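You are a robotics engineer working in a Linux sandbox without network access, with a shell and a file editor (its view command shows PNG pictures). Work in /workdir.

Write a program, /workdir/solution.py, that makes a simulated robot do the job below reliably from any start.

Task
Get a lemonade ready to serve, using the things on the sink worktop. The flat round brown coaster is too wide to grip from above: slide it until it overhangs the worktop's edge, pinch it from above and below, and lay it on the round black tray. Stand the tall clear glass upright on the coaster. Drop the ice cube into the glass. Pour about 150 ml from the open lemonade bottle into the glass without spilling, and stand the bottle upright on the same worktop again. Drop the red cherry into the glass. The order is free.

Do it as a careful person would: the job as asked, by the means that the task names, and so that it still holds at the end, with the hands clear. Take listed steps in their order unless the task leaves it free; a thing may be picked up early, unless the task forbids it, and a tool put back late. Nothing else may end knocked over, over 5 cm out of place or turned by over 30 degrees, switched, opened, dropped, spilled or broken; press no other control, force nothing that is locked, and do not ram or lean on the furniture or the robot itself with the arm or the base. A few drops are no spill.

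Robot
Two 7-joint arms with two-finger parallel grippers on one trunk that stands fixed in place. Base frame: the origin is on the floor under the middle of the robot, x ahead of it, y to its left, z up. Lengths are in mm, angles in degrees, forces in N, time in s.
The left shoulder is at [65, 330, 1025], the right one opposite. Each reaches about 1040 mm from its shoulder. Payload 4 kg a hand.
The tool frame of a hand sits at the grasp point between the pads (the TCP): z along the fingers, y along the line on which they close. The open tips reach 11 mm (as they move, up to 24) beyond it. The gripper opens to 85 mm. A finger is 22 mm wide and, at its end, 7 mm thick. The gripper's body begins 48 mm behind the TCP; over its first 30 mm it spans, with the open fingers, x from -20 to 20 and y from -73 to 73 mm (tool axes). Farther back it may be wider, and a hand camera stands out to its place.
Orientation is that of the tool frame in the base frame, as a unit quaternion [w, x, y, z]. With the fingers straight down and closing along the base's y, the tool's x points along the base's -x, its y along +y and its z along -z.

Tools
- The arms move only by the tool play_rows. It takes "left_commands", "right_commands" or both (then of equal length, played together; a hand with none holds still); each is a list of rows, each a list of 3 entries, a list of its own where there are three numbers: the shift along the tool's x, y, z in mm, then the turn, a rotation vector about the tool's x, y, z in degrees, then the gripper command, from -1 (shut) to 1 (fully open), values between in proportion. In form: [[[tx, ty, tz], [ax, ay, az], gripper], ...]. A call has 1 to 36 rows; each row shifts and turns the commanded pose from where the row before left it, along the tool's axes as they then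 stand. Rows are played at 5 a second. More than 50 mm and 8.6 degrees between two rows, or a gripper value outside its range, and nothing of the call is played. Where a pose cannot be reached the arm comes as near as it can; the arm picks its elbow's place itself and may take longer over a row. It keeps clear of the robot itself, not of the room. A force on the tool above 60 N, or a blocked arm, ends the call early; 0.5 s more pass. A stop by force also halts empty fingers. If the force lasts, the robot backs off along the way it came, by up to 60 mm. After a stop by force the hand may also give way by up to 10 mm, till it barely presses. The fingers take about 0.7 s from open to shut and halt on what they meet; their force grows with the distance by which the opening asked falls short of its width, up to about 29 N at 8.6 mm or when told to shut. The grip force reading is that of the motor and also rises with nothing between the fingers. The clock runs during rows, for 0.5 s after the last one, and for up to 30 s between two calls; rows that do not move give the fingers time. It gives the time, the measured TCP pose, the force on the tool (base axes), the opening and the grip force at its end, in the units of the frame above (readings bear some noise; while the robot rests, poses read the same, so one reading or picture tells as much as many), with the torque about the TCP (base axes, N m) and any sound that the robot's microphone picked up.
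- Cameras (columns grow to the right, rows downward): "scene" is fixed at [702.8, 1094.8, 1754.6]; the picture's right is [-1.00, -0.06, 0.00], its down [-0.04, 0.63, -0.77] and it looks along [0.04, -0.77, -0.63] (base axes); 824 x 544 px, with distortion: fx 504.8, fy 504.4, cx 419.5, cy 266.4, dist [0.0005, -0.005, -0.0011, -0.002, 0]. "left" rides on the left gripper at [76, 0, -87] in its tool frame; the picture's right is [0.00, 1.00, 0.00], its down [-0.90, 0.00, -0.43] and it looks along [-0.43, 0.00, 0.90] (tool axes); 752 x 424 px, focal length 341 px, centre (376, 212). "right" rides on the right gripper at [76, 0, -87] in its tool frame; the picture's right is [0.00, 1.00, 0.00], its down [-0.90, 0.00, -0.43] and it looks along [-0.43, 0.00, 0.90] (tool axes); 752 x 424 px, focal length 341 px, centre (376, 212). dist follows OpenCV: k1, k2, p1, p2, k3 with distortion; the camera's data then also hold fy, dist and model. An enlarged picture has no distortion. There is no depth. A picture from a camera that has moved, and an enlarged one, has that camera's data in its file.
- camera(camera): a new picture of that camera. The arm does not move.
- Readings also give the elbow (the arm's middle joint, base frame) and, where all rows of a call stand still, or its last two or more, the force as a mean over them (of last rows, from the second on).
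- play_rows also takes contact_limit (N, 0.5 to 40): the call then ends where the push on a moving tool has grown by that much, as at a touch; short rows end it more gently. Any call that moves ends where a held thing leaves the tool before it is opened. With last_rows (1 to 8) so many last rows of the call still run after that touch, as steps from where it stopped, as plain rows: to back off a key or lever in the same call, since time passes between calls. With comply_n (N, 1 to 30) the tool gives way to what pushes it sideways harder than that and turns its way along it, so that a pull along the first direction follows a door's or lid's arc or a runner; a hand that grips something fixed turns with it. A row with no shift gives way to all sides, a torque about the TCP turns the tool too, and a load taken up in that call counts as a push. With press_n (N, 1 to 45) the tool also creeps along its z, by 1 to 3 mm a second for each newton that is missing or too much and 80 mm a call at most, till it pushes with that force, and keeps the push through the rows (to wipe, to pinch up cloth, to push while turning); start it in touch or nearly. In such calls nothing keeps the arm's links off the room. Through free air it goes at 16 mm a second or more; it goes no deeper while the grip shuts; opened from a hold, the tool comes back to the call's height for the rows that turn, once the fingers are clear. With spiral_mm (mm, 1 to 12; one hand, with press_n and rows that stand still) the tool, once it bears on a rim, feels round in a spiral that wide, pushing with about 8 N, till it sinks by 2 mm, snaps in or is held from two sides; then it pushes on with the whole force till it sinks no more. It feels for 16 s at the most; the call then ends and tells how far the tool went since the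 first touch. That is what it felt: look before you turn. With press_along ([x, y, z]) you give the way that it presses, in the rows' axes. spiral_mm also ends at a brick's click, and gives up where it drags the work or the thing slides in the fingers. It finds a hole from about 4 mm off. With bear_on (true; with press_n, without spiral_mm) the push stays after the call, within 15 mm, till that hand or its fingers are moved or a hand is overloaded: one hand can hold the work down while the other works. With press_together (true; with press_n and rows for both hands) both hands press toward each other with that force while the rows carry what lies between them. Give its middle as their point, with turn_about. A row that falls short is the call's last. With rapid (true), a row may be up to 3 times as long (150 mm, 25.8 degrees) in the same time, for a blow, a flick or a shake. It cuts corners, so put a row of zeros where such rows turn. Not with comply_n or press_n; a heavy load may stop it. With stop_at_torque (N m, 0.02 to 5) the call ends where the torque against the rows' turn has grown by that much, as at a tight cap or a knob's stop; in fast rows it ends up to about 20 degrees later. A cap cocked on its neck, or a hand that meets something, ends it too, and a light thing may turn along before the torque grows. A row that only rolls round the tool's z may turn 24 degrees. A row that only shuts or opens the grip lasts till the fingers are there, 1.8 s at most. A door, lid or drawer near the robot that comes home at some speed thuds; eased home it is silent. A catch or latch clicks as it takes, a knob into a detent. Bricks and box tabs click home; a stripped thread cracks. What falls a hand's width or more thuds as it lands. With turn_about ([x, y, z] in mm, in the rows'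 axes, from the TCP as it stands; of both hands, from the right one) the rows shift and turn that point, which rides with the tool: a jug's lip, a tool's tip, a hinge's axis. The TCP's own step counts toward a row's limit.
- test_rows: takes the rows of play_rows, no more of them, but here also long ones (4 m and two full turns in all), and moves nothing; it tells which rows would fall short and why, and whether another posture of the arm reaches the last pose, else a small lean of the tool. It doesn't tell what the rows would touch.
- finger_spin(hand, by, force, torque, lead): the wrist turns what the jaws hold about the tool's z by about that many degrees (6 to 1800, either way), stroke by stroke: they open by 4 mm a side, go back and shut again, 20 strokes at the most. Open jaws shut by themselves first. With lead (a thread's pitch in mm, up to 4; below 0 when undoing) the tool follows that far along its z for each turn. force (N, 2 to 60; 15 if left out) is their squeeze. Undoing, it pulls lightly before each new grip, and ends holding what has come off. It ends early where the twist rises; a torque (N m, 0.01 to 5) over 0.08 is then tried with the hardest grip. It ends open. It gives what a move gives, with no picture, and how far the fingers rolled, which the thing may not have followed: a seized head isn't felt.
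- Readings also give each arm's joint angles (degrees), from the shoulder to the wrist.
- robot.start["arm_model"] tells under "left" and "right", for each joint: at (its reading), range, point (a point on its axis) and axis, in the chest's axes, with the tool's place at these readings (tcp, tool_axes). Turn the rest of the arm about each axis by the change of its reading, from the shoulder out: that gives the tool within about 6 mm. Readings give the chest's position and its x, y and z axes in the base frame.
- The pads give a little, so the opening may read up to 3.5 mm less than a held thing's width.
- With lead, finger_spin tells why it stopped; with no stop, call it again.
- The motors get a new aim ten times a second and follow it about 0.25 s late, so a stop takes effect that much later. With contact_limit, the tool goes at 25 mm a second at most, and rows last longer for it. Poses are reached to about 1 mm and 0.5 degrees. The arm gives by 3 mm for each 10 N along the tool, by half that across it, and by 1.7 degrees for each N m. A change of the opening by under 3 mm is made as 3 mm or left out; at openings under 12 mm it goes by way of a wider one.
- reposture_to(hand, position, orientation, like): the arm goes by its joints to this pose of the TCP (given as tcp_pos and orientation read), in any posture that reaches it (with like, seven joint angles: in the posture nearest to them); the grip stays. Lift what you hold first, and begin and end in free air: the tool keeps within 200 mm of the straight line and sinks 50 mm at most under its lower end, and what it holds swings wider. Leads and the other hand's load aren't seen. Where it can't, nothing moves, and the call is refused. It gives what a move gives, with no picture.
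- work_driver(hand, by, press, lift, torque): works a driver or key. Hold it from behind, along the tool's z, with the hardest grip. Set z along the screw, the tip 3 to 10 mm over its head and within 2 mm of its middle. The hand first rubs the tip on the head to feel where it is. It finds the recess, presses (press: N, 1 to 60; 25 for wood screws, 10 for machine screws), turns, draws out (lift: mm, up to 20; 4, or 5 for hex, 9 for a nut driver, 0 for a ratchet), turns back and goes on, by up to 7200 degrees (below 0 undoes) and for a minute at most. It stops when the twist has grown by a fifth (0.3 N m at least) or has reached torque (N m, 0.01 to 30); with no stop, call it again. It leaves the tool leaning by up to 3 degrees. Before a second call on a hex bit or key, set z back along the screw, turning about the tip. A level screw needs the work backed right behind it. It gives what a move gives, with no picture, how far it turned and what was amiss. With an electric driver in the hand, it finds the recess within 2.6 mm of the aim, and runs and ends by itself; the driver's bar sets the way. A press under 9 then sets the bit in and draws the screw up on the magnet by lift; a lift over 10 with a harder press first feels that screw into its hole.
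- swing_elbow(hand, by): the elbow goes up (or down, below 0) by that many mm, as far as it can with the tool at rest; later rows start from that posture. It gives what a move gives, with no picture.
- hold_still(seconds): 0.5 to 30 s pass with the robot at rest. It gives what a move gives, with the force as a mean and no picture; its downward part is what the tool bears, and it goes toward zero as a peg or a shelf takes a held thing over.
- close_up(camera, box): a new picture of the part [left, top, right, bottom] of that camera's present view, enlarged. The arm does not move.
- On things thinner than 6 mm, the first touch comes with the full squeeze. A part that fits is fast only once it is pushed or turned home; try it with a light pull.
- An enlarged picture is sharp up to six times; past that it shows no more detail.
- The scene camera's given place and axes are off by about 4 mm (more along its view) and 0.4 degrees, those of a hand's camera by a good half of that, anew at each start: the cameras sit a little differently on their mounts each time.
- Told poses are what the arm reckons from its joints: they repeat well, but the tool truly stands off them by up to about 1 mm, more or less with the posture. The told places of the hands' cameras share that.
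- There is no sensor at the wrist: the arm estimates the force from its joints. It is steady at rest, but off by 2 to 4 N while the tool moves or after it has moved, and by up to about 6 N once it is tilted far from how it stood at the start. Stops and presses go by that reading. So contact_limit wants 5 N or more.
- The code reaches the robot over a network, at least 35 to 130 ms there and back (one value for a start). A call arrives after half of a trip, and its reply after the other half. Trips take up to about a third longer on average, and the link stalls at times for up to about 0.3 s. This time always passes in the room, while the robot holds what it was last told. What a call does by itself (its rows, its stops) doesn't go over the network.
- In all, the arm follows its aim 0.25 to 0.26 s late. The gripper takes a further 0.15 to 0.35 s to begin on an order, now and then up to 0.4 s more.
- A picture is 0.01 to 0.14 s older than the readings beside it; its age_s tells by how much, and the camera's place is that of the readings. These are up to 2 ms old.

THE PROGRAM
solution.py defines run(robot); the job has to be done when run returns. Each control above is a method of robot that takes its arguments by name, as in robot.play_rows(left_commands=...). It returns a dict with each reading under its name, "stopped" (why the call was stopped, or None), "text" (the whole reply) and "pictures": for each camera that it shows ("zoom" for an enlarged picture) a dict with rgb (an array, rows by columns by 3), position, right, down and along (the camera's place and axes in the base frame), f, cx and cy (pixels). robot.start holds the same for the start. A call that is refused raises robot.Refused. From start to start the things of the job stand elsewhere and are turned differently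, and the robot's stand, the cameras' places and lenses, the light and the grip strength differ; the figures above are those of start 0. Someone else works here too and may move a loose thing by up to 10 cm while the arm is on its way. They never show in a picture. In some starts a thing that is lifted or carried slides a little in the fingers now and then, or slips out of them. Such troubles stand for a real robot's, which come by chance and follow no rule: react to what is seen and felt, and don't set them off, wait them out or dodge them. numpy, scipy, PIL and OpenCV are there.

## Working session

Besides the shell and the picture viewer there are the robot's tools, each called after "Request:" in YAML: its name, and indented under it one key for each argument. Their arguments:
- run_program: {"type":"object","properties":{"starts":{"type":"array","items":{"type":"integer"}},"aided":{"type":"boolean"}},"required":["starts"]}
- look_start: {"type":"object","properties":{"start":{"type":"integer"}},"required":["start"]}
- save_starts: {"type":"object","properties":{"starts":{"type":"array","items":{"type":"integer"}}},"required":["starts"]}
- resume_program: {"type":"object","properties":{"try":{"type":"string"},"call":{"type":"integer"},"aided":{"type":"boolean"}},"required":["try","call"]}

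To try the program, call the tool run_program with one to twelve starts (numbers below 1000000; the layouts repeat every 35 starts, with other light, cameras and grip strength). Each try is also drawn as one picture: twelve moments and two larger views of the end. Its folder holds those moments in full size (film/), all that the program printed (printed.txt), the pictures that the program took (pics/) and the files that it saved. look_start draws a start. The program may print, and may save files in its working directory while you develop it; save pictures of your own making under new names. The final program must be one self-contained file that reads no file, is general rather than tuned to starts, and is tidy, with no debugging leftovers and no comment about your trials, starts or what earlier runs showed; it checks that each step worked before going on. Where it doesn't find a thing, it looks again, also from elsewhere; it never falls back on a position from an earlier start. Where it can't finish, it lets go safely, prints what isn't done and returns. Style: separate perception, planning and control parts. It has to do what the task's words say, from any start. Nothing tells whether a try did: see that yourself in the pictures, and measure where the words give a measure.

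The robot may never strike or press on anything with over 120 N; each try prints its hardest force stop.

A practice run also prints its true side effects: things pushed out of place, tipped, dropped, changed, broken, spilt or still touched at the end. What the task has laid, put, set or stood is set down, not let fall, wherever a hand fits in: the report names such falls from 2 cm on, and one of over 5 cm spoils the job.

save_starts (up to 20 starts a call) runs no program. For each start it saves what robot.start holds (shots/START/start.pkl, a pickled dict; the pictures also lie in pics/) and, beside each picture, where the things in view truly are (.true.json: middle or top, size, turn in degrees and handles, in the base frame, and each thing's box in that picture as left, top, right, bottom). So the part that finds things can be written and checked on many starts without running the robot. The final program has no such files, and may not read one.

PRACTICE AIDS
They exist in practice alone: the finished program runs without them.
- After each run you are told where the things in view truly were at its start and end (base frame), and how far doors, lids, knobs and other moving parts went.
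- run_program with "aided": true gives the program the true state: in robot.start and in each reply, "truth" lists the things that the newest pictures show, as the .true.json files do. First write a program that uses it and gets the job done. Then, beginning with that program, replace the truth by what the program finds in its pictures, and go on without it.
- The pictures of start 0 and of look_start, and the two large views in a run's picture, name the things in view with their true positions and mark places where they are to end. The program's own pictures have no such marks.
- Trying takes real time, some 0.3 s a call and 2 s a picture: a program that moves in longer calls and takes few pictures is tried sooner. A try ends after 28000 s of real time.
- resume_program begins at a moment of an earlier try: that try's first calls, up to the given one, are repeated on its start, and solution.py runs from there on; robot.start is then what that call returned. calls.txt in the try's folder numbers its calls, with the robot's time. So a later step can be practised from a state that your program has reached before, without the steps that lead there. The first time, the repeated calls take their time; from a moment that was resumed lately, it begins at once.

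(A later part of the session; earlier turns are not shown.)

```bash
cd /workdir && cat src/56_pour.py src/34_moves.py
```

```text
    # ---- the lemonade ----

    def post_watcher(self, plan):
        """Brings the other hand to where it sees the pour that is planned."""
        planner = self.planner(**{plan.side: plan.postures})
        plans = planner.by_either_hand(planner.moves.watches(plan.legs[-1].tilt), sides=[OTHER[plan.side]])
        return self.hands[self.begin(plans, "watch the glass").side]

    def pour(self):
        hand = self.holder("bottle") or self.take_upright("bottle", self.plans_for(Planner.pour))
        planner, glass = self.planner(), self.world.places["glass"]
        plans = planner.onward(hand.state, planner.moves.pour_starts, planner.moves.pours)
        if not plans:
            raise Trouble("the bottle cannot be tipped over the glass")
        watcher = self.post_watcher(plans[0])
        seen = glass + self.shift_of("glass", watcher, glass)
        self.world = self.world.with_move("glass", (2 * glass + seen) / 3)
        moves = self.planner().moves
        carry, _ = self.onward(hand, moves.pour_starts, moves.pours).legs
        hand.move(carry.poses, STEADY)
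        displaced = sum(volume for name, volume in DISPLACES.items() if self.lies(name, "glass", GLASS_RADIUS))
        pouring = Pouring(hand, watcher, carry.tilt, seen, self.poured, displaced)
        try:
            pouring.serve()
        finally:
            self.poured = max(self.poured, pouring.amount)
            if hand.has("bottle"):
                pouring.tip_to(0.0)

    def stand_bottle(self):
        self.stand(self.holder("bottle"), self.world.places["bottle"])

    # ---- the whole job ----

    def steps(self):
        """What is to be done, the things that it needs, how to tell that it is done, and how to do it."""
        return [("lay the coaster on the tray", ("coaster",), lambda: self.lies("coaster", "tray", 110),
                 self.lay_coaster),
                ("stand the glass on the coaster", ("coaster", "glass"), lambda: self.lies("glass", "coaster", 14),
                 self.stand_glass),
                ("drop the ice into the glass", ("glass", "ice"), lambda: self.lies("ice", "glass", GLASS_RADIUS),
                 lambda: self.drop("ice")),
                ("drop the cherry into the glass", ("glass", "cherry"),
                 lambda: self.lies("cherry", "glass", GLASS_RADIUS), lambda: self.drop("cherry")),
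                ("pour the lemonade", ("glass", "bottle"), lambda: self.poured > SERVING - 15, self.pour),
                ("stand the bottle on the worktop", ("bottle",),
                 lambda: "bottle" in self.world.places and not self.holder("bottle"), self.stand_bottle)]

    def lies(self, name, base, within):
        return not self.holder(name) and self.world.rests_on(name, base, within)

    def recover(self, trouble):
        """Finds again what has slipped from a hand or gone out of sight; tells whether that worked."""
        lost = [trouble.name] if isinstance(trouble, Lost) else []
        for hand in self.hands.values():
            if hand.hold and not hand.has(hand.hold.name):
                name, below = hand.hold.name, hand.pose.place(hand.hold.foot)
                self.world = self.world.with_place(name, self.world.set_down(name, below))
                hand.open_to(WIDTHS[name] + 25)
                lost.append(name)
        return all(self.relocate(name) for name in lost)

    def attempt(self, what, needs, is_done, do):
        for _ in range(10):
            if is_done():
                return True
            try:
                for name in needs:
                    self.place_of(name)
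                do()
            except Trouble as trouble:
                print(f"While trying to {what}: {trouble}.")
                if not self.recover(trouble):
                    break
        return is_done()

    def let_go(self):
        """Sets down whatever is still held: where it was taken, or else straight below the hand."""
        for hand in self.hands.values():
            with suppress(Trouble):
                if hand.hold:
                    self.stand(hand, self.place_of(hand.hold.name))
            with suppress(Trouble):
                if hand.hold and hand.feel(hand.pose.at_height(self.world.worktop.height)):
                    hand.open_to(OPEN)
                    hand.move([hand.pose.backed(85)], STEADY)

    def work(self):
        """Does the steps in turn; gives those that are not done."""
        steps = self.steps()
        try:
            self.survey()
        except Lost as trouble:
            print(f"The worktop was not found: {trouble}.")
            return [what for what, *_ in steps]
        for index, step in enumerate(steps):
            if not self.attempt(*step):
                self.let_go()
                if index < 2:
                    break
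        return [what for what, _, is_done, _ in steps if not is_done()]


def run(robot):
    undone = Job(robot).work()
    print("Not done: " + "; ".join(undone) + "." if undone else "The lemonade is ready.")


def sighting(target, R, below, distance):
    """The pose with axes R whose camera has the target at this distance, so many degrees under the fingers' line."""
    ray = np.array([-np.sin(np.radians(below)), 0.0, np.cos(np.radians(below))])
    return holding(EYE + distance * ray, target, R)


def lowest_corner(opening, pitch):
    """In the tool frame: the middle of the fingertips' lower edge, for a hand that is pitched down."""
    return np.array([-11.0 if pitch < 90 else 0.0, 0.0, fingertip(opening)])


def station(side, arm):
    """A plan that has an idle hand out of the other arm's way."""
    outward = 55.0 if side == "left" else -55.0
    pose = Pose(arm.shoulder + heading(outward) * 400 + UP * 245, aim(outward, 70))
    return Plan(side, (pose,), (arm.postures_for([pose])[0],), legs=(Leg([pose]),))


@dataclass
class Tilt:
    """Poses of the hand that tip the bottle about its lip over the glass."""
    hold: Hold
    glass: np.ndarray
    azimuth: float     # where the hand points
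    sense: float       # +1 tips the bottle's mouth to the hand's right

    ANGLES = (0, 30, 45, 60, 75, 90, 110)
    SHORT = (100, 40, 10, 6, 4, 4, 4)          # of the lip, before the middle of the glass
    ABOVE = (140, 110, 75, 38, 24, 20, 20)     # of the lip, over the rim

    @property
    def flow(self):
        return heading(self.azimuth - 90 * self.sense)

    def lip(self, angle):
        short, above = np.interp(angle, self.ANGLES, self.SHORT), np.interp(angle, self.ANGLES, self.ABOVE)
        return self.glass - self.flow * short + UP * (GLASS_HEIGHT + above)

    def pose(self, angle):
        lip = UP * BOTTLE_HEIGHT + heading(self.hold.azimuth - 90 * self.sense) * (MOUTH_RADIUS - 2)
        R = turn(heading(self.azimuth), self.sense * angle) @ self.hold.level(self.azimuth)
        return holding(self.hold.point(lip), self.lip(angle), R)

    def poses(self, begin, end):
        between = [angle for angle in self.ANGLES if min(begin, end) < angle < max(begin, end)]
        return [self.pose(angle) for angle in sorted(between, reverse=end < begin) + [end]]


class Dosing:
    """Decides how the bottle is tipped, from the amounts that are seen in the glass."""

    PERIOD, LEAD = 2.0, 1.0    # s between two pictures; s for which the stream runs on after the last one
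    YIELD, WEIR = 25.0, 1.8    # ml that a degree frees; ml/s that flow at one degree over the brim

    def __init__(self, clock, amount):
        self.record = [(clock, amount)]

    def note(self, clock, amount):
        self.record.append((clock, amount))

    @property
    def missing(self):
        return SERVING - self.record[-1][1]

    @property
    def flow(self):
        now, amount = self.record[-1]
        then, before = max((entry for entry in self.record if entry[0] < now - 0.9), default=self.record[0])
        return float(np.clip((amount - before) / max(0.9, now - then), 0.0, 14.0))

    def is_enough(self):
        return self.missing <= (self.LEAD + self.PERIOD / 2) * self.flow

    def step(self):
        """Degrees by which to tip on, for a flow that dwindles as the glass fills."""
        wanted = float(np.clip(self.missing / 5, 3.5, 10.0))
        surplus = math.sqrt(self.flow / self.WEIR) - math.sqrt(wanted / self.WEIR)
        return float(np.clip(self.PERIOD * wanted / self.YIELD - 0.6 * surplus, -2.0, 1.0))


class Moves:
    """The ways in which each thing can be handled. A stage yields the legs that might follow a plan."""

    TOP_GRASPS = (  # the pitch; that of the look before, and its sight line, oblique because steel glares from above
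        (40, 40, 12), (50, 50, 4), (90, 90, 38), (82, 82, 44), (68, 50, 4), (90, 50, 4))
    FORK_OPENING, PINCH_OPENING, LAY_OPENING = 55.0, 50.0, 26.0
    RESTS_INSIDE = 15.0    # of the coaster's middle, behind the worktop's edge
    LIFT = 66.0            # of a carried thing's foot: it clears the tray's rim even if the thing slides a little

    def __init__(self, arms, world):
        self.arms, self.world = arms, world

    def azimuths(self, side, place, widest, step):
        """Directions in which a hand may point at a place, with their turn from the arm's own."""
        outward = azimuth_of(place - self.arms[side].shoulder)
        return [(outward + swing, abs(swing)) for swing in np.arange(-widest, widest + 1, step)]

    def reach_cost(self, side, place):
        return apart(place, self.arms[side].shoulder) / 400

    # ---- a free hand ----

    def views(self, target, azimuth, elevation, distance):
        """Poses from which the camera sees a target, as nearly as they may in this direction."""
        def stage(plan):
            for swing, nearer, below in itertools.product(range(-45, 46, 15), (1.0, 0.85, 1.2), (20, 10)):
                pose = sighting(target, aim(azimuth + swing, elevation - below), below, distance * nearer)
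                yield Leg([pose], abs(swing) / 15 + abs(1 - nearer) * 6 + (below < 20) * 0.5
                          + self.reach_cost(plan.side, target))
        return stage

    @staticmethod
    def transits(goal):
        """Ways to a pose: straight, or up, across and down."""
        def stage(plan):
            now = plan.poses[-1]
            yield Leg([goal])
            for height in (1130.0, 1210.0, 1290.0):
                over = [pose.at_height(max(height, pose.p[2])) for pose in (now, goal)]
                yield Leg(over + [goal], height / 2000)
                yield Leg([over[0], Pose(over[1].p, now.R), over[1], goal], 0.2 + height / 2000)
        return stage

    def heights(self, pose):
        """Poses in free air near this one, at which the arm can change its posture."""
        def stage(plan):
            inward = unit(vec(self.arms[plan.side].shoulder - pose.p, 0.0))
            for pull, height, lean in itertools.product((0, 80, 160, 240, -80), (1270.0, 1210.0), (0, 25)):
                high = Pose(pose.p + inward * pull, turn(np.cross(UP, inward), lean) @ pose.R)
                deep = max(0.0, self.world.worktop.coordinates(high.p)[0] - 150)
                yield Leg([high.at_height(max(height, pose.p[2]))],
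                          abs(pull) / 200 + deep / 100 + (1270 - height) / 60 + lean / 15)
        return stage

    # ---- the coaster ----

    def forks(self, slant):
        """Two fingertips are stood behind the coaster, to draw it to the edge at this slant."""
        place, azimuth = self.world.places["coaster"], self.world.worktop.azimuth + slant
        seated = np.sqrt(COASTER_RADIUS ** 2 - (self.FORK_OPENING / 2) ** 2)

        def stage(plan):
            for pitch in (75, 88, 60, 50):
                start = holding(lowest_corner(self.FORK_OPENING, pitch),
                                place + heading(azimuth) * (seated + 20) + UP * 1.5, aim(azimuth, pitch))
                touching = start.moved(-heading(azimuth) * (20 - 4.5 / np.tan(np.radians(pitch))))
                poses = [start.moved(-heading(azimuth) * back + UP * rise)
                         for back, rise in ((130, 130), (70, 60), (0, 25), (0, 0))]
                yield Leg(poses, abs(pitch - 75) / 30 + abs(slant) / 30 + self.reach_cost(plan.side, place),
                          self.FORK_OPENING, ("coaster",), takes=Hold.of("coaster", place, touching), looks=3)
        return stage

    def draws(self, plan):
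        now, worktop = plan.poses[-1], self.world.worktop
        pull = -heading(plan.hold.azimuth)
        inside = worktop.coordinates(now.place(plan.hold.foot))[0]
        end = now.moved(pull * (inside - self.RESTS_INSIDE) / (-pull @ heading(worktop.azimuth)))
        from_corner = worktop.coordinates(end.place(plan.hold.foot))[1] - worktop.right_end
        if from_corner > 28:
            yield Leg([end], max(0.0, 75 - from_corner) / 30, self.FORK_OPENING, carries=plan.hold)

    def leaves(self, plan):
        ahead = heading(plan.hold.azimuth)
        clear = plan.poses[-1].moved(ahead * 8)
        yield Leg([clear, clear.moved(UP * 30), clear.moved(UP * 110 - ahead * 50)], 0.0, self.FORK_OPENING,
                  ("coaster",))

    def pinches(self, plan):
        """A level hand takes the overhang by its faces, with the lower finger clear of the worktop."""
        place, worktop = self.world.places["coaster"], self.world.worktop
        inside = worktop.coordinates(place)[0]
        for slant, roll in itertools.product(range(-50, 51, 10), (90, -90)):
            a = np.radians(slant)
            short = max(24.0, (inside + 5 + 11 * abs(np.sin(a))) / np.cos(a))
            if short < COASTER_RADIUS - 10:
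                azimuth = worktop.azimuth + slant
                pinch = holding(UP * fingertip(0), place + UP * COASTER_THICKNESS / 2 - heading(azimuth) * short,
                                aim(azimuth, 0, roll))
                before = pinch.backed(45)
                yield Leg([before.moved(UP * 120), before, pinch], short / 12 + self.reach_cost(plan.side, place),
                          self.PINCH_OPENING, ("coaster",), takes=Hold.of("coaster", place, pinch), looks=1)

    def lays(self, plan):
        """The coaster comes down on the tray with its far edge first."""
        hold, now, goal = plan.hold, plan.poses[-1], self.world.places["tray"] + UP * TRAY_FLOOR
        far_edge = hold.point(heading(hold.azimuth) * COASTER_RADIUS)
        for (azimuth, swing), lift in itertools.product(self.azimuths(plan.side, goal, 60, 15), (80, 200)):
            R = turn(heading(azimuth + 90), 40) @ hold.level(azimuth)
            down = holding(far_edge, goal + heading(azimuth) * COASTER_RADIUS + UP * 3, R)
            yield Leg([now.moved(UP * lift), down.moved(UP * (lift - 15)), down], swing / 60 + lift / 400,
                      COASTER_THICKNESS, carries=hold)

    def lowerings(self, plan):
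        """The open lower finger takes the coaster's near edge down to the tray and slips out."""
        now = plan.poses[-1]
        ahead = unit(vec(now.R[:, 2], 0.0))
        far_edge = now.place(plan.hold.point(heading(plan.hold.azimuth) * COASTER_RADIUS))
        under = np.array([0.0, -np.sign(now.R[2, 1]) * (self.LAY_OPENING / 2 + 7), fingertip(self.LAY_OPENING)])
        low = holding(under, vec(far_edge - ahead * 90, self.world.places["tray"][2] + TRAY_FLOOR + 5), now.R)
        out = low.moved(-ahead * 20)
        yield Leg([low, out, out.moved(-ahead * 40 + UP * 110)], 0.0, self.LAY_OPENING, ("coaster",))

    # ---- glass and bottle ----

    def side_grasps(self, name):
        place = self.world.places[name]
        styles, rise = {"glass": (((10, 88), (25, 98), (40, 115)), 0),
                        "bottle": (((0, 100), (12, 100), (20, 100)), 65)}[name]

        def stage(plan):
            for (azimuth, swing), (pitch, height) in itertools.product(self.azimuths(plan.side, place, 75, 15), styles):
                grasp = Pose(place + UP * height, aim(azimuth, pitch))
                poses = [grasp.backed(back).moved(UP * rise * share)
                         for back, share in ((150, 1), (90, 1), (66, 0.5), (44, 0), (22, 0), (0, 0))]
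                yield Leg(poses, swing / 60 + pitch / 30 + self.reach_cost(plan.side, place),
                          ignore=(name,), takes=Hold.of(name, place, grasp), looks=5)
        return stage

    def detours(self, side, start, end):
        """Ways between two poses, with a cost for each: straight, or by a point nearer to the robot."""
        yield [start, end], 0.0
        shoulder = self.arms[side].shoulder
        for share, pull in itertools.product((0.15, 0.5), (100, 190)):
            between = start.toward(end, [share])[0]
            yield [start, between.moved(unit(vec(shoulder - between.p, 0.0)) * pull), end], 0.2 + pull / 400

    def lifted(self, plan):
        """The pose above the plan's last one in which the load's foot is at carrying height or more."""
        now = plan.poses[-1]
        return now.moved(UP * max(0.0, self.world.worktop.height + self.LIFT - now.place(plan.hold.foot)[2]))

    def carries(self, goal, halts=False):
        """The thing stays upright and is stood at the goal. It may halt where the camera sees the goal past it."""
        def stage(plan):
            hold, start = plan.hold, self.lifted(plan)
            for azimuth, swing in self.azimuths(plan.side, goal, 60, 20):
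                down = holding(hold.foot, goal, hold.level(azimuth))
                over = holding(hold.foot, vec(goal, self.world.worktop.height + self.LIFT), down.R)
                aside = heading(azimuth + 90) * np.copysign(160, (start.p - goal) @ heading(azimuth + 90))
                halt = over.moved(aside - heading(azimuth) * 150) if halts else over
                for way, cost in self.detours(plan.side, start, halt):
                    yield Leg(way + [over, down], cost + swing / 60, WIDTHS[hold.name], ("coaster",), hold)
        return stage

    @staticmethod
    def releases(plan):
        clear = plan.poses[-1].backed(85)
        rise = 65 if plan.hold.name == "bottle" else 10
        yield Leg([clear, clear.backed(45).moved(UP * rise)], ignore=(plan.hold.name,))

    def pour_starts(self, plan):
        """The bottle is brought beside the glass."""
        glass, start = self.world.places["glass"], self.lifted(plan)
        own_side = 1.0 if plan.side == "left" else -1.0
        for (azimuth, swing), sense in itertools.product(self.azimuths(plan.side, glass, 45, 15), (1.0, -1.0)):
            tilt = Tilt(plan.hold, glass, azimuth, sense)
            for way, cost in self.detours(plan.side, start, tilt.pose(0)):
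                yield Leg(way, cost + swing / 60 + (sense != own_side) * 2, 2 * BOTTLE_RADIUS,
                          carries=plan.hold, tilt=tilt)

    @staticmethod
    def pours(plan):
        tilt = plan.legs[-1].tilt
        yield Leg(tilt.poses(0, tilt.ANGLES[-1]), 0.0, 2 * BOTTLE_RADIUS, carries=plan.hold, tilt=tilt)

    def watches(self, tilt):
        """The other hand looks into the glass from the side, across the stream."""
        target = tilt.glass + UP * 75

        def stage(plan):
            for slant, distance in itertools.product(range(20, 161, 10), (290, 340, 400)):
                azimuth = tilt.azimuth + tilt.sense * slant
                pose = holding(EYE, target - heading(azimuth) * distance + UP * 195, aim(azimuth, 0))
                yield Leg([pose], abs(slant - 50) / 30 + distance / 100)
        return stage

    # ---- ice and cherry ----

    def top_grasps(self, name):
        place, width = self.world.places[name], WIDTHS[name]
        middle = place + UP * SHAPES[name][0][1] / 2

        def stage(plan):
            outward = azimuth_of(place - self.arms[plan.side].shoulder)
            azimuths = [(azimuth, swing / 90) for azimuth, swing in self.azimuths(plan.side, place, 120, 20)]
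            if name == "ice":
                azimuths = [(self.world.ice_yaw + quarter + off,
                             abs(off) / 10 + abs(wrap(self.world.ice_yaw + quarter + off - outward)) / 90)
                            for quarter in range(0, 360, 90) for off in (0, -12, 12, -26, 26)]
            for (azimuth, cost), (pitch, view_pitch, below) in itertools.product(azimuths, self.TOP_GRASPS):
                ahead = max(0.0, 11 * np.cos(np.radians(pitch)) - 4) * (pitch < 60)
                grasp = holding(lowest_corner(width, pitch), place + heading(azimuth) * ahead + UP * 2.5,
                                aim(azimuth, pitch))
                poses = [sighting(middle, aim(azimuth, view_pitch), below, distance) for distance in (260, 190)]
                cost += abs(pitch - 50) / 80 + (pitch - view_pitch) / 60 + self.reach_cost(plan.side, place)
                for room, margin, tight in ((36, MARGIN, 0.0), (20, MARGIN, 0.7), (11, 0.0, 2.5)):
                    yield Leg(poses + [grasp.backed(45), grasp], cost + tight, width + room, (name, "coaster"),
                              takes=Hold.of(name, place, grasp), margin=margin)
        return stage

    def drops(self, plan):
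        """The thing is brought to where the camera sees the glass's floor, then near the glass and over its mouth."""
        hold, start, glass = plan.hold, self.lifted(plan), self.world.places["glass"]
        middle = hold.point(UP * SHAPES[hold.name][0][1] / 2)
        taken = np.degrees(np.arcsin(-hold.upright[2, 2]))
        for (azimuth, swing), pitch in itertools.product(self.azimuths(plan.side, glass, 60, 20), (30, 40, 50, 65)):
            view = sighting(glass + UP * 30, aim(azimuth, min(pitch, 35)), 10, 290)
            over = holding(middle, glass + UP * (GLASS_HEIGHT + 24), aim(azimuth, pitch))
            near = over.moved(-heading(azimuth) * 75 + UP * 15)
            high = [pose.at_height(near.p[2] + 80) for pose in (start, view)]
            for way, more in ([start], 0.0), ([start, high[0]], 0.4), ([start, *high], 0.8):
                yield Leg(way + [view, near, over], swing / 60 + abs(pitch - taken) / 60 + more, WIDTHS[hold.name],
                          ("coaster",), hold, margin=0.0 if more else MARGIN)

    # ---- free places ----

    def free_places(self, name, near):
        """Places on the worktop where a thing would stand well apart from the others, nearest first."""
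        worktop = self.world.worktop
        places = np.array([worktop.at(inward, leftward) for inward in range(80, 420, 40)
                           for leftward in range(-600, 600, 40)])
        room = np.minimum(self.world.gap_to_things(places, (name,)), worktop.margin(places) + 30)
        room = np.minimum(room, gap_to_cylinder(places, self.world.places["tray"], TRAY_RADIUS, TRAY_RIM) + 30)
        return sorted(places[room > 100], key=lambda place: apart(place, near))
```

```bash
cd /workdir && cat src/30_arm.py src/32_judge.py src/36_planner.py; cat dev/log.py dev/lg.sh dev/build.sh dev/ed.py
```

```text
# ======================================================================
# Planning
# ======================================================================

SIDES = ("right", "left")
OTHER = {"left": "right", "right": "left"}


class Arm:
    """Kinematics of one arm, for many postures at once (angles in degrees)."""

    def __init__(self, model, chest, chest_axes):
        axes = np.array(chest_axes, float)
        self.rest = np.array(model["at"])
        self.low, self.high = np.array(model["range"]).T
        self.points = np.array(chest) + np.array(model["point"]) @ axes
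        self.axes = unit(np.array(model["axis"]) @ axes)
        self.tcp = np.array(chest) + np.array(model["tcp"]) @ axes
        self.tool = (np.array(model["tool_axes"]) @ axes).T
        self.skews = np.array([np.cross(np.eye(3), a) for a in self.axes])
        self.shoulder = vec(self.points[0], self.points[1][2])

    def forward(self, q):
        """TCP, tool axes, and a point on and the direction of each joint's axis."""
        angles = np.radians(q - self.rest)[..., None, None]
        R = np.eye(3) + np.sin(angles) * self.skews + (1 - np.cos(angles)) * (self.skews @ self.skews)
        for k in range(1, 7):
            R[:, k] = R[:, k - 1] @ R[:, k]
        spans = np.diff(np.vstack([self.points, self.tcp]), axis=0)
        ends = self.points[0] + np.cumsum((R @ spans[..., None])[..., 0], 1)
        points = np.concatenate([np.tile(self.points[0], (len(q), 1, 1)), ends[:, :-1]], 1)
        return ends[:, -1], R[:, -1] @ self.tool, points, (R @ self.axes[..., None])[..., 0]

    def links(self, q):
        """Points along the arm, from its base to the TCP."""
        tcp, _, joints, _ = self.forward(q)
        knots = [joints[:, 0] - UP * 150, joints[:, 1], joints[:, 3], joints[:, 5], tcp]
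        shares = np.linspace(0, 1, 7)[:, None, None]
        return np.concatenate([a + shares * (b - a) for a, b in zip(knots, knots[1:])]).transpose(1, 0, 2)

    def solve(self, q, poses, rounds, raise_elbow=False):
        """Postures near q that reach the poses, and what they miss in mm."""
        p, R, lever = np.array([pose.p for pose in poses]), np.array([pose.R for pose in poses]), 250.0
        low, high = np.minimum(self.low, q), np.maximum(self.high, q)
        for step in range(rounds + 1):
            at, axes_now, points, axes = self.forward(q)
            rest = R @ axes_now.transpose(0, 2, 1)
            sine = (rest - rest.transpose(0, 2, 1))[:, [2, 0, 1], [1, 2, 0]] / 2 + 1e-9
            angle = np.arctan2(np.linalg.norm(sine, axis=1), (np.trace(rest, axis1=1, axis2=2) - 1) / 2)
            error = np.hstack([p - at, lever * angle[:, None] * unit(sine)])
            miss = np.linalg.norm(error, axis=1)
            if step == rounds:
                return q, miss
            J = np.concatenate([np.cross(axes, at[:, None] - points), lever * axes], 2)
            inverse = J @ np.linalg.inv(J.transpose(0, 2, 1) @ J + 100.0 * np.eye(6))
            wish = np.zeros_like(q)
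            if raise_elbow and step < rounds - 2:
                wish[:, :3] = np.cross(axes[:, :3], points[:, 3:4] - points[:, :3])[..., 2] / 1500
                wish[:, 2] -= 0.05 * np.radians(q[:, 2])
                wish += 0.01 * (np.maximum(self.low + 25 - q, 0) - np.maximum(q - self.high + 25, 0))
            error -= np.einsum("njk,nj->nk", J, wish)
            change = np.degrees(wish + np.einsum("njk,nk->nj", inverse, error))
            change /= np.maximum(1.0, np.abs(change).max(1, keepdims=True) / 25.0)
            q = np.clip(q + change, low, high)

    def postures_for(self, poses):
        """Elbow-up postures for the poses: all with the wrist bent down, then all with it bent up."""
        poses = poses * 2
        R = np.array([pose.R for pose in poses])
        wrist = np.array([pose.backed(WRIST_LENGTH).p for pose in poses]) - self.shoulder
        q = np.tile([0.0, 25.0, 0.0, 95.0, 0.0, 50.0, 0.0], (len(poses), 1))
        q[:, 0] = np.degrees(np.arctan2(wrist[:, 1], wrist[:, 0])) * np.sign(self.axes[0][2])
        q[len(poses) // 2:, 5] *= -1
        _, axes_now, _, axes = self.forward(q)
        rest = axes_now.transpose(0, 2, 1) @ R
        roll = np.arctan2(rest[:, 1, 0] - rest[:, 0, 1], rest[:, 0, 0] + rest[:, 1, 1])
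        q[:, 6] = np.degrees(roll) * np.sign(np.einsum("nk,nk->n", axes[:, 6], axes_now[:, :, 2]))
        return self.solve(np.clip(q, self.low, self.high), poses, 25, raise_elbow=True)[0]

    def elbow_height(self, q):
        return self.forward(q)[2][:, 3, 2] - self.shoulder[2]

    def slack(self, q):
        """Degrees left to the nearest joint limit."""
        return np.minimum(q - self.low, self.high - q).min(-1)


MARGIN = 6.0    # that the hand keeps from things


@dataclass
class Leg:
    """Poses that a hand passes in straight lines, and what it must keep clear on the way."""
    poses: list
    cost: float = 0.0
    opening: float = OPEN
    ignore: tuple = ()       # things that the hand or its load is meant to touch
    carries: Hold = None
    takes: Hold = None       # what the hand holds after this leg
    looks: int = 2           # how many of the first poses are for looking at the thing to be taken
    margin: float = MARGIN
    tilt: object = None


@dataclass
class Plan:
    """Legs for one hand, one after the other, with the joint angles at their poses."""
    side: str
    poses: tuple = ()
    postures: tuple = ()
    hold: Hold = None
    legs: tuple = ()
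    cost: float = 0.0

    def way_along(self, leg):
        return list(self.poses[-1:] or leg.poses[:1]) + leg.poses


class Judge:
    """Tells which legs an arm can follow without touching anything, and ranks them."""

    LINK_RADIUS = 55.0

    def __init__(self, arms, world, bystanders):
        """bystanders: for each arm, the postures in which it stands while the other one moves."""
        self.arms, self.world = arms, world
        self.bystander = {side: cKDTree(arms[OTHER[side]].links(np.array(bystanders[OTHER[side]])).reshape(-1, 3))
                          for side in SIDES}

    def gap_to_other_arm(self, side, points):
        return self.bystander[side].query(points, distance_upper_bound=250.0)[0] - self.LINK_RADIUS - 25.0

    def hand_gap(self, side, poses, leg):
        """The least room that hand and load have between these poses; below zero the way is blocked."""
        shape, ignore = hand_points(leg.opening), leg.ignore
        keep = np.where(np.arange(len(shape)) < PAD_POINTS, -1.0, 4.0)
        if leg.carries:
            shape, ignore = np.vstack([shape, leg.carries.points]), ignore + (leg.carries.name,)
            keep = np.r_[keep, np.full(len(leg.carries.points), -8.0)]
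        passed = sweep(poses, 20.0, 5.0)
        points = np.array([pose.p for pose in passed])[:, None] + shape @ np.array([pose.R.T for pose in passed])
        if (self.world.gap_to_room(points) < keep).any():
            return -1.0
        gap = self.world.gap_to_things(points, ignore).min() - leg.margin
        if gap < 0:
            return gap
        column = gap_to_cylinder(points, self.arms[side].shoulder, 65.0, 70.0)
        return min(gap, column.min(), self.gap_to_other_arm(side, points[::3, ::3]).min())

    def clearance(self, pose, opening):
        """The room that an empty hand has in this pose."""
        points = pose.place(hand_points(opening))
        return min(self.world.gap_to_room(points).min(), self.world.gap_to_things(points).min())

    def arm_gap(self, side, q):
        """The room that elbow and forearm have in these postures."""
        forearm = self.arms[side].links(q)[:, 13:21]
        lowest = forearm - UP * self.LINK_RADIUS / 2
        gap = np.minimum(self.world.gap_to_things(lowest), self.world.gap_to_room(lowest))
        return np.minimum(gap, self.gap_to_other_arm(side, forearm)).min(1) - self.LINK_RADIUS

    def follow(self, side, ways, q):
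        """Tracks ways of equal length from the postures q; gives the postures and a cost for each way."""
        arm, postures = self.arms[side], []
        reached = np.ones(len(ways), bool)
        slack, bend, gap = np.full((3, len(ways)), 99.0)
        for k in range(1, len(ways[0])):
            ends = [way[k - 1:k + 1] for way in ways]
            count = 1 + int(max(max(distance / 70, angle / 14) for distance, angle in (a.gap(b) for a, b in ends)))
            steps = [a.toward(b, np.arange(1, count + 1) / count) for a, b in ends]
            for i in range(count):
                last = i == count - 1
                q, miss = arm.solve(q, [way[i] for way in steps], 7 if last else 4)
                reached &= miss < (2.0 if last else 8.0)
                slack, bend = np.minimum(slack, arm.slack(q)), np.minimum(bend, q[:, 3])
                gap = np.minimum(gap, self.arm_gap(side, q))
            postures.append(q)
        cost = (np.maximum(0, 15 - slack) / 6 + np.maximum(0, 35 - bend) / 10 + np.maximum(0, 25 - gap) / 15
                + np.maximum(0, np.abs(q[:, [2, 4]]) - [60, 120]).sum(1) / 40
                + np.maximum(0, 150 - arm.elbow_height(q)) / 100)
        return np.stack(postures, 1), np.where(reached & (gap > 0), cost, np.inf)

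    def appended(self, side, offers):
        """For offers of (plan, leg, cost): the plans with the leg added, where it can be followed."""
        if offers[0][0].poses:
            q = np.array([plan.postures[-1] for plan, _, _ in offers])
        else:
            q = self.arms[side].postures_for([leg.poses[0] for _, leg, _ in offers])
            offers = offers * (len(q) // len(offers))
        longest = max(len(leg.poses) for _, leg, _ in offers)
        ways = [plan.way_along(leg) + leg.poses[-1:] * (longest - len(leg.poses)) for plan, leg, _ in offers]
        postures, costs = self.follow(side, ways, q)
        return [Plan(side, plan.poses + tuple(leg.poses), plan.postures + tuple(angles[:len(leg.poses)]),
                     leg.takes or plan.hold, plan.legs + (leg,), cost + more)
                for (plan, leg, cost), angles, more in zip(offers, postures, costs) if np.isfinite(more)]

    def extend(self, plans, stage, wanted):
        """The plans, each with a leg of this stage added; the likeliest are judged first, till there are enough."""
        offers = sorted(((plan, leg) for plan in plans for leg in stage(plan)), key=lambda o: o[0].cost + o[1].cost)
        found, batch = [], []
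        for index, (plan, leg) in enumerate(offers, 1):
            cost = plan.cost + leg.cost
            gap = self.hand_gap(plan.side, plan.way_along(leg), leg)
            if gap >= 0:
                batch.append((plan, leg, cost + max(0.0, 20 - gap) / 12))
            if batch and (len(batch) == 8 + 2 * wanted or index == len(offers)):
                found, batch = sorted(found + self.appended(plan.side, batch), key=lambda p: p.cost), []
                if len(found) >= wanted and found[0].cost < cost + 1.0:
                    break
        return found[:2 * wanted]

    def search(self, start, *stages):
        """Plans that lead from the start through one leg of each stage; best first."""
        for wanted in (3, 24):
            plans, exhausted = [start], True
            for stage in stages:
                plans = self.extend(plans, stage, wanted)
                exhausted &= len(plans) < wanted
            if plans or exhausted:
                break
        return plans

    def swing_is_clear(self, side, start, goal):
        """Whether the hand stays clear while the joints turn evenly from one posture to another."""
        p, R, _, _ = self.arms[side].forward(start + np.linspace(0, 1, 20)[:, None] * (goal - start))
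        points = p[:, None] + hand_points(OPEN) @ R.transpose(0, 2, 1)
        return min(self.world.gap_to_room(points).min(), self.world.gap_to_things(points).min()) > 20


class Planner:
    """Chooses the hand and the poses for a step. Each method gives its plans best first."""

    def __init__(self, arms, world, bystanders):
        self.arms, self.world, self.bystanders = arms, world, bystanders
        self.moves, self.judge = Moves(arms, world), Judge(arms, world, bystanders)

    def supposing(self, name, place):
        return Planner(self.arms, self.world.with_place(name, place), self.bystanders)

    def by_either_hand(self, *stages, sides=SIDES):
        return sorted((plan for side in sides for plan in self.judge.search(Plan(side), *stages)),
                      key=lambda plan: plan.cost)

    def onward(self, state, *stages):
        """Plans that go on from where a hand is now."""
        return self.judge.search(state, *stages)

    # ---- the steps ----

    def push(self):
        """Draw the coaster to a place on the edge at which it can be pinched."""
        plans, moves = [], self.moves
        for slant in sorted(range(-60, 61, 12), key=abs):
            pushes = self.by_either_hand(moves.forks(slant), moves.draws, moves.leaves)
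            if pushes:
                spot = pushes[0].legs[1].poses[-1].place(pushes[0].hold.foot)
                pinches = self.supposing("coaster", spot).pinch()
                plans += [replace(push, cost=push.cost + pinches[0].cost) for push in pushes if pinches]
            if plans and min(plan.cost for plan in plans) < 8.5 + abs(slant) / 12:
                break
        return sorted(plans, key=lambda plan: plan.cost)

    def pinch(self):
        return self.by_either_hand(self.moves.pinches, self.moves.lays, self.moves.lowerings)

    def shift(self, name, goal, halts=False):
        return self.by_either_hand(self.moves.side_grasps(name), self.moves.carries(goal, halts), self.moves.releases)

    def drop(self, name):
        return self.by_either_hand(self.moves.top_grasps(name), self.moves.drops)

    def pour(self):
        return self.by_either_hand(self.moves.side_grasps("bottle"), self.moves.pour_starts, self.moves.pours)

    def make_room(self, plan_step):
        """Plans that stand the glass or the bottle aside, if that frees the way for a step."""
        for name in ("glass", "bottle"):
            if name not in self.world.places or self.world.rests_on(name, "tray", TRAY_RADIUS):
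                continue
            if plan_step(self.supposing(name, None)):
                for place in self.moves.free_places(name, self.world.places[name])[:12]:
                    plans = self.shift(name, place)
                    if plans and plan_step(self.supposing(name, place)):
                        return plans
        return []

    # ---- getting there ----

    def escape(self, state, opening):
        """The short way out for a hand that stands too close to something; none if it stands free."""
        now = state.poses[-1]
        if self.judge.clearance(now, opening) > MARGIN + 4:
            return []
        ways = [[now, now.backed(back), now.backed(back).moved(UP * rise)]
                for back, rise in ((0, 110), (40, 90), (90, 60), (90, 0))]
        _, costs = self.judge.follow(state.side, ways, np.tile(state.postures[-1], (len(ways), 1)))
        room = [np.mean([min(self.judge.clearance(pose, opening), 20.0) for pose in sweep(way, 15.0, 5.0)])
                for way in ways]
        return ways[np.argmax(room - np.minimum(costs, 100.0))][1:]

    def fitted(self, plan, arrivals):
        """Ways that arrive at the plan's first pose, dearer as they leave the arm less able to go on; best first."""
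        postures = np.array([plan.postures[0]] + [way.postures[-1] for way in arrivals])
        _, costs = self.judge.follow(plan.side, [plan.poses[:1] + plan.poses] * len(postures), postures)
        costs = np.minimum(costs, 6.0)
        return sorted((replace(way, cost=way.cost + 3 * max(0.0, cost - costs[0]))
                       for way, cost in zip(arrivals, costs[1:])), key=lambda way: way.cost)

    def direct_way(self, state, plan):
        """Poses that lead to the plan's first pose without a change of posture, or None."""
        ways = self.fitted(plan, self.onward(state, self.moves.transits(plan.poses[0])))
        return ways[0].poses[1:] if ways and ways[0].cost < 3.0 else None

    def way_with_swing(self, state, plan):
        """A way up into free air, and one that leads from there, in a new posture, down to the plan."""
        ups = self.onward(state, self.moves.heights(state.poses[-1]))
        downs = self.judge.search(Plan(plan.side), self.moves.heights(plan.poses[0]),
                                  self.moves.transits(plan.poses[0]))
        pairs = sorted(itertools.product(ups, self.fitted(plan, downs)), key=lambda pair: pair[0].cost + pair[1].cost)
        return next(((up, down) for up, down in pairs
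                     if self.judge.swing_is_clear(plan.side, up.postures[-1], down.postures[0])), None)


# ---------------- dev tail: logging and dataset (perception is the real one) ----------------
import os, pickle, time, traceback
NAMES={'tray':'round tray','coaster':'coaster','glass':'tall glass','ice':'ice cube','bottle':'lemonade bottle','cherry':'cocktail cherry','cap':'lid','spray':'spray bottle','soap':'washing-up liquid','top':'right sink unit worktop'}
TRUE={};LOG=[];T0=time.time();CUR={'tag':'survey'};JOB=[None];EXTRA=[]
import builtins,sys
FILE=[None];SHORT=[]
def print(*a,**k):
    if FILE[0] is None: FILE[0]=open('log.txt','w') if 'mock' not in os.getcwd() else sys.stdout
    builtins.print(*a,file=FILE[0] if 'mock' not in os.getcwd() else sys.stdout,flush=True)
    if str(a[0]).startswith('While'): SHORT.append(str(a[0])[16:110])
def slid():
    J=JOB[0];o=[]
    for h in J.hands.values() if J else ():
        if h.hold and h.hold.name in TRUE:
            n=h.hold.name;c=h.measured.place(h.hold.point(UP*SHAPES[n][-1][1]/2));o.append('%s%s t%s'%(n,np.round(TRUE[n]['centre']-c).astype(int).tolist(),TRUE[n]['tilt']))
    return ' '.join(o)
def note_truth(reply):
    for t in reply.get('truth',[]):
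        for k,v in NAMES.items():
            if t['name']==v:
                if k!='top' and k in TRUE and np.linalg.norm(np.array(t['centre'])-TRUE[k]['centre'])>4 and not (JOB[0] and JOB[0].holder(k)):
                    print('      truth: %s %s -> %s tilt %s'%(k,TRUE[k]['centre'],t['centre'],t['tilt']))
                TRUE[k]=t
def true_foot(k):
    t=TRUE[k]; return vec(t['centre'],t['foot_top_z'][0] if k!='coaster' else t['centre'][2]-3)
def err(k): return np.round(JOB[0].world.places[k]-true_foot(k)).astype(int).tolist() if k in TRUE else np.round(JOB[0].world.places[k]).tolist()
_call=Link.call
def call(self,tool,**kw):
    t=time.time()
    try: r=_call(self,tool,**kw)
    except Trouble as e:
        print('   REFUSED',tool,e); raise
    note_truth(r); dt=time.time()-t
    if tool in('play_rows','reposture_to','hold_still'):
        side='left' if ('left_commands' in kw or kw.get('hand')=='left') else 'right';k=side+'_'
        rows=kw.get(k+'commands',[])
        extra=[l for l in r['text'].split('\n') if not l.startswith(('left_','right_','chest','clock','stops so far')) and 'joints allow' not in l]
        print(f"{time.time()-T0:5.0f}r {dt:4.1f} {r['clock']:6.1f} {side[0]} {tool[:4]}{len(rows):3d}",[round(x) for x in r[k+'tcp_pos']],'F',[round(x) for x in r[k+'wrist_force']],'w',r[k+'gripper_width'],round(r[k+'finger_force'],1),'q',[round(x) for x in r[k+'joint angles']],slid(),(r['stopped'] or '')[:110],str(extra or '')[:150])
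    elif tool=='test_rows':
        if 'fall short' in r['text']: print('   test_rows:',r['text'][:200])
    else:
        p=next(iter(r['pictures'].values()));J=JOB[0]
        LOG.append(dict(tag=CUR['tag'],tool=tool,camera=kw['camera'],position=np.array(p['position']),f=p['f'],cx=p['cx'],truth={k:dict(v) for k,v in TRUE.items()},shown=[t['name'] for t in r.get('truth',[])],clock=self.clock,
            hands={s:(h.measured.p,h.measured.R,h.width,h.hold.name if h.hold else None,h.posture) for s,h in J.hands.items()},eyes={s:h.eye for s,h in J.hands.items()},
            holds={s:(h.hold.foot,h.hold.upright) for s,h in J.hands.items() if h.hold},places=dict(J.world.places) if J.world else {},real=dt,**CUR.get('more',{})))
        print(f"{time.time()-T0:5.0f}r {dt:4.1f}        pic {len(LOG)-1} {tool} {kw['camera']} {CUR['tag']}")
    return r
Link.call=call
def wrap_(owner,name):
    def deco(f):
        old=getattr(owner,name) if owner else globals()[name]
        new=lambda *a,**k: f(old,*a,**k)
        setattr(owner,name,new) if owner else globals().__setitem__(name,new)
    return deco
@wrap_(None,'sightings')
def _(old,world,name,*a):
    F=old(world,name,*a);S=sorted(F,key=lambda s:-s.score);CUR['s_'+name]=' '.join('%.2f'%s.score for s in S[:1]+[s for s in S if apart(s.place,S[0].place)>15][:1]);return F
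@wrap_(Crew,'look_for')
def _(old,self,name,hand):
    st=[f.name for f in traceback.extract_stack() if f.name not in('_','<lambda>','shift_of')];CUR['tag']=st[-1]+':'+name;was=dict(self.world.places)
    try: return old(self,name,hand)
    finally: print('      look',len(LOG)-2,CUR['tag'],CUR.get('s_'+name),'err',err(name),*['MOVED %s %s err %s'%(k,np.round(v-was[k]),err(k)) for k,v in self.world.places.items() if apart(v,was[k])>15])
@wrap_(Crew,'inspect')
def _(old,self,name,place,slants):
    CUR['tag']='inspect:'+name;r=old(self,name,place,slants);print('      inspect',len(LOG)-2,name,np.round(place),r,CUR.get('s_'+name),err(name) if r else '');return r
@wrap_(Crew,'tour')
def _(old,self,views): CUR['tag']='survey'; return old(self,views)
@wrap_(Crew,'survey')
def _(old,self):
    old(self);w=self.world.worktop
    print('      survey',*['%s %s %s;'%(k,CUR.get('s_'+k,''),err(k)) for k in self.world.places],'top',np.round(w.origin),round(w.azimuth,1),w.right_end,w.left_end,'clutter',[np.round(w.coordinates(c[0])).tolist() for c in self.world.clutter],'eyes',[np.round(h.eye-EYE,1).tolist() for h in self.hands.values()])
@wrap_(None,'novelty')
def _(old,*a): v=old(*a);print('      novelty',len(LOG)-1,'%.1f'%v);return v
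@wrap_(None,'find_slide')
def _(old,p,pose,hold): v=old(p,pose,hold);print('      slide',len(LOG)-1,np.round(v.foot-hold.foot),v is not hold);return v
@wrap_(None,'find_neck')
def _(old,picture,pose,hold,sideways):
    s=old(picture,pose,hold,sideways);CUR['neck']='neck %.2f %s'%(s.score,np.round(s.place))
    if sideways: print('      ',len(LOG)-1,CUR['neck'])
    return s
@wrap_(Pouring,'look')
def _(old,self): CUR['tag']='level';CUR['more']=dict(angle=self.angle,glass=self.glass);return old(self)
@wrap_(Pouring,'serve')
def _(old,self): CUR['tag']='neck';CUR['pouring']=self;return old(self)
@wrap_(Pouring,'measure')
def _(old,self):
    r=old(self);print('      pour',len(LOG)-1,'t %.1f angle %.1f amount %.0f'%(self.hand.link.clock,self.angle,self.amount),r,CUR.get('neck'));return r
def run(robot):
    note_truth(robot.start)
    JOB[0]=job=Job(robot);end='crash'
    try: end=job.work();[f(job) for f in EXTRA]
    except Exception: SHORT.append(traceback.format_exc()[-400:]);print(traceback.format_exc())
    print('UNDONE',end);builtins.print('UNDONE',end,'ml %.0f'%job.poured,'clock %.0f'%job.link.clock,*SHORT[-6:],sep='; ')
    pickle.dump(LOG,open('log.pkl','wb'))
#!/bin/bash
# lg.sh RUN START PATTERN BEFORE AFTER [nth]
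grep -v " pic " /workdir/runs/$1_start$2/log.txt | sed 's/^ *[0-9]*r *[0-9.]* *//; s/ q \[[^]]*\]//; s/\.0\b//g; s/, /,/g; s/  */ /g; s/While trying to//' | grep -E -B${4:-6} -A${5:-2} -m${6:-1} "$3" | cut -c1-${W:-200}
#!/bin/bash
cd /workdir; cat src/*.py "$@" > solution.py; python3 -m py_compile solution.py
def sub(f,a,b):
    f='/workdir/'+(f if '/' in f else __import__('glob').glob('src/%s*'%f,root_dir='/workdir')[0]);s=open(f).read(); assert s.count(a)>=1,(f,a); open(f,'w').write(s.replace(a,b,1))
def cut(f,a,b,new):
    f='/workdir/'+(f if '/' in f else __import__('glob').glob('src/%s*'%f,root_dir='/workdir')[0]);s=open(f).read(); i=s.index(a); j=s.index(b,i) if b else len(s); open(f,'w').write(s[:i]+new+s[j:])
```

```bash
cd /workdir && ls runs | tail -30; cat solution.py | head -40; sed -n 255,285p runs/012_start21/calls.txt | cut -c1-220
```

```text
010_start26
010_start27
010_start3
010_start32
010_start5
010_start8
011_start35
011_start38
011_start39
011_start43
011_start47
011_start48
011_start50
011_start52
011_start55
011_start61
011_start65
011_start67
012_start0
012_start13
012_start15
012_start21
012_start26
012_start29
012_start3
012_start32
012_start5
012_start8
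013_start26
014_start21
import numpy as np
from scipy.spatial.transform import Rotation
def run(robot):
    s=robot.start
    def show(t,r,k):
        print(t,r['clock'],np.round(r[k+'_tcp_pos']).tolist(),np.round(r[k+'_wrist_force']).tolist(),'w',r[k+'_gripper_width'],r[k+'_finger_force'],np.round(r[k+'_joint angles']).tolist() if k=='left' else '',(r.get('stopped') or '')[:60],[l[:150] for l in r['text'].split('\n') if not l.startswith(('left_','right_','chest','clock','stops so far','head'))] if k=='left' else '')
    if s['left_gripper_width']<70:
        w,x,y,z=s['left_orientation'];R=Rotation.from_quat([x,y,z,w]).as_matrix()
        def go(d,n):
            rows=[[(R.T@np.array(d)/n).tolist(),[0,0,0],-1]]*n
            print(robot.test_rows(left_commands=rows)['text'][:120]);show('go',robot.play_rows(left_commands=rows),'left')
        go([0,0,66],3);show('still',robot.hold_still(seconds=2),'left')
        go([-30,-27,0],2);go([-30,-27,0],2)
    else:
        g=lambda w:[[0,0,0],[0,0,0],2*w/85-1]
        for k in range(4):
            show('close',robot.play_rows(right_commands=[g(17.5)]),'right')
            for j in range(2): show('  still',robot.hold_still(seconds=.5),'right')
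            show('open',robot.play_rows(right_commands=[g(56)]),'right')
255 358.1 s play_rows
256 358.3 s test_rows
257 362.6 s play_rows
258 362.7 s test_rows
259 362.7 s camera
260 362.9 s close_up
261 364.8 s play_rows
262 364.8 s camera
263 365.0 s close_up
264 366.5 s play_rows
265 370.6 s play_rows
266 373.5 s play_rows
267 374.9 s play_rows
268 378.3 s play_rows
269 378.5 s test_rows
270 380.4 s play_rows
271 380.4 s test_rows
272 380.5 s camera
273 380.6 s close_up
274 382.1 s play_rows
275 382.1 s camera
276 382.2 s close_up
277 383.7 s play_rows
278 387.9 s play_rows
279 389.3 s play_rows
280 390.6 s play_rows
281 393.3 s play_rows
282 393.5 s test_rows
283 395.2 s play_rows
284 402.6 s reposture_to
285 404.5 s play_rows
```

```bash
cd /workdir && for s in 0 3 5 8 13 15 21 29 32; do echo "== $s"; grep -v " pic " runs/012_start$s/log.txt | sed 's/^ *[0-9]*r *[0-9.]* *//; s/ q \[[^]]*\]//; s/\.0\b//g; s/, /,/g; s/  */ /g' | awk '{ if ($0 ~ /play 1 / && prev ~ /w (56|55|40|39|31)/ ) print prev2 " || " $0; prev=$0; prev2=$1" "$5" w"$9 }' | cut -c1-170; done
```

```text
== 0
232.6 [813,161,1052] w56.8 || 233.7 l play 1 [814,162,1053] F [3,1,-2] w 56.8 28.1 bottle[-2,-1,2] t61 
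276.1 [817,172,1091] w56.8 || 276.9 l play 1 [817,172,1093] F [1,0,1] w 56.8 28.4 bottle[-2,-2,1] t86 
288.5 [817,171,1092] w56.8 || 289.4 l play 1 [818,172,1094] F [0,1,0] w 56.8 28.3 bottle[-2,-2,1] t87 
307.2 [814,161,1052] w56.8 || 308.3 l play 1 [814,162,1054] F [1,0,-1] w 56.8 28.2 bottle[-2,-2,2] t61 
367 [763,585,1004] w56 || 368.4 l play 1 [763,585,1004] F [2,0,4] w 85.1 0 
554 [608,-131,939] w56.3 || 555.4 r play 1 [608,-131,939] F [-2,-3,-1] w 18.8 3.8 
629.5 [543,-140,939] w56.3 || 630.9 l play 1 [543,-140,940] F [2,2,2] w 19.3 3.9 
== 3
106.4 [602,-480,934] w55.2 || 107.2 r play 1 [602,-479,936] F [0,-1,0] w 55.2 0 
258.4 [560,-232,939] w56.4 || 259.7 r play 1 [560,-232,939] F [1,0,2] w 19.2 4.9 
298.8 [557,-233,938] w56.4 || 300.1 r play 1 [558,-233,938] F [-1,1,0] w 17.2 0.1 
319.5 [557,-329,938] w56.4 || 320.9 r play 1 [557,-330,938] F [0,1,0] w 18.9 4.7 
== 5
427.5 [559,-131,941] w56.5 || 428.9 l play 1 [559,-131,942] F [0,2,0] w 17.5 0.2 
451 [558,-133,939] w56 || 452.4 r play 1 [558,-133,938] F [0,0,3] w 19.2 4.7 
== 8
443.3 [557,-132,938] w56 || 444.7 r play 1 [557,-132,938] F [-4,1,0] w 17.2 0.1 
459.7 [526,-68,938] w56 || 460.9 r play 1 [526,-68,938] F [-4,2,1] w 19.2 6.3 
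== 13
112.4 [611,-243,933] w55.1 || 113.2 r play 1 [611,-243,934] F [0,0,0] w 55.1 0 
417.2 [558,-33,938] w56.5 || 418.5 r play 1 [558,-33,938] F [0,1,0] w 19.1 3.8 
== 15
363.9 [592,303,937] w26 || 365.7 r play 1 [592,303,938] F [1,2,1] w 85.1 0.1 ['head pan,tilt: [3.4,45]']
382.1 [557,-179,940] w56.4 || 383.5 r play 1 [558,-179,940] F [0,0,2] w 18.4 2.1 ['head pan,tilt: [3.4,45]']
429.6 [661,-108,944] w55.9 || 431 r play 1 [661,-107,944] F [0,0,0] w 19.1 3.7 ['head pan,tilt: [3.4,45]']
461.9 [784,-86,940] w55.9 || 463.3 r play 1 [784,-86,940] F [0,2,1] w 20 4.7 ['head pan,tilt: [3.4,45]']
== 21
100.9 [688,-270,932] w55.1 || 101.7 r play 1 [688,-270,933] F [-1,1,0] w 55.1 0.2 
370.6 [559,-132,938] w56 || 373.5 r play 1 [559,-132,938] F [-1,1,1] w 23.2 0 
387.9 [560,-133,938] w56.3 || 389.3 r play 1 [560,-133,938] F [-2,2,1] w 17.1 0.1 
412.1 [559,-136,937] w56.3 || 413.3 r play 1 [559,-136,937] F [-3,0,2] w 17.7 1.3 
426.5 [559,-136,937] w56.3 || 427.8 r play 1 [559,-136,937] F [-2,2,1] w 17.7 0.3 
440.8 [559,-137,936] w56.8 || 442.1 r play 1 [559,-137,936] F [-2,0,1] w 18 0.8 
454.8 [560,-138,936] w56 || 456.1 r play 1 [560,-138,936] F [-2,3,1] w 18 0.1 
469.1 [562,-139,936] w56 || 470.5 r play 1 [562,-139,936] F [-1,1,2] w 18 0.1 
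483.4 [563,-140,936] w55.7 || 484.8 r play 1 [562,-140,937] F [-2,2,1] w 18 0.1 
497.7 [563,-140,936] w56 || 499 r play 1 [563,-140,937] F [-1,2,2] w 17.7 0.1 
512 [563,-140,936] w55.7 || 513.4 r play 1 [563,-140,936] F [-2,3,-1] w 17.7 0.1 
556.3 [719,520,1009] w55.1 || 557.7 l play 1 [719,520,1010] F [1,-2,0] w 85.3 0 
== 29
423.3 [557,-82,937] w56.3 || 424.7 r play 1 [557,-82,938] F [1,0,0] w 19.3 5.2 
588.8 [726,221,1050] w56.9 || 589.6 l play 1 [726,222,1052] F [2,2,1] w 56.9 38.7 bottle[0,0,0] t61 
627.2 [727,232,1094] w56.9 || 628 l play 1 [726,232,1096] F [3,3,-1] w 56.9 38.4 bottle[1,0,0] t87 
639.3 [726,232,1096] w56.9 || 640 l play 1 [726,231,1099] F [1,2,2] w 56.9 38.6 bottle[0,0,0] t88 
669.3 [535,403,1011] w56.9 || 670.5 l play 1 [535,403,1011] F [2,2,5] w 84.8 0.1 
== 32
98.9 [687,-306,932] w55.1 || 99.7 r play 1 [686,-307,932] F [0,1,0] w 55.1 0 
420.2 [557,-131,938] w56.2 || 421.6 r play 1 [557,-131,938] F [0,0,-2] w 19.2 4.5 
716.7 [809,549,1010] w57.7 || 718.9 l play 1 [809,550,1010] F [-2,-1,0] w 84.7 0 
```

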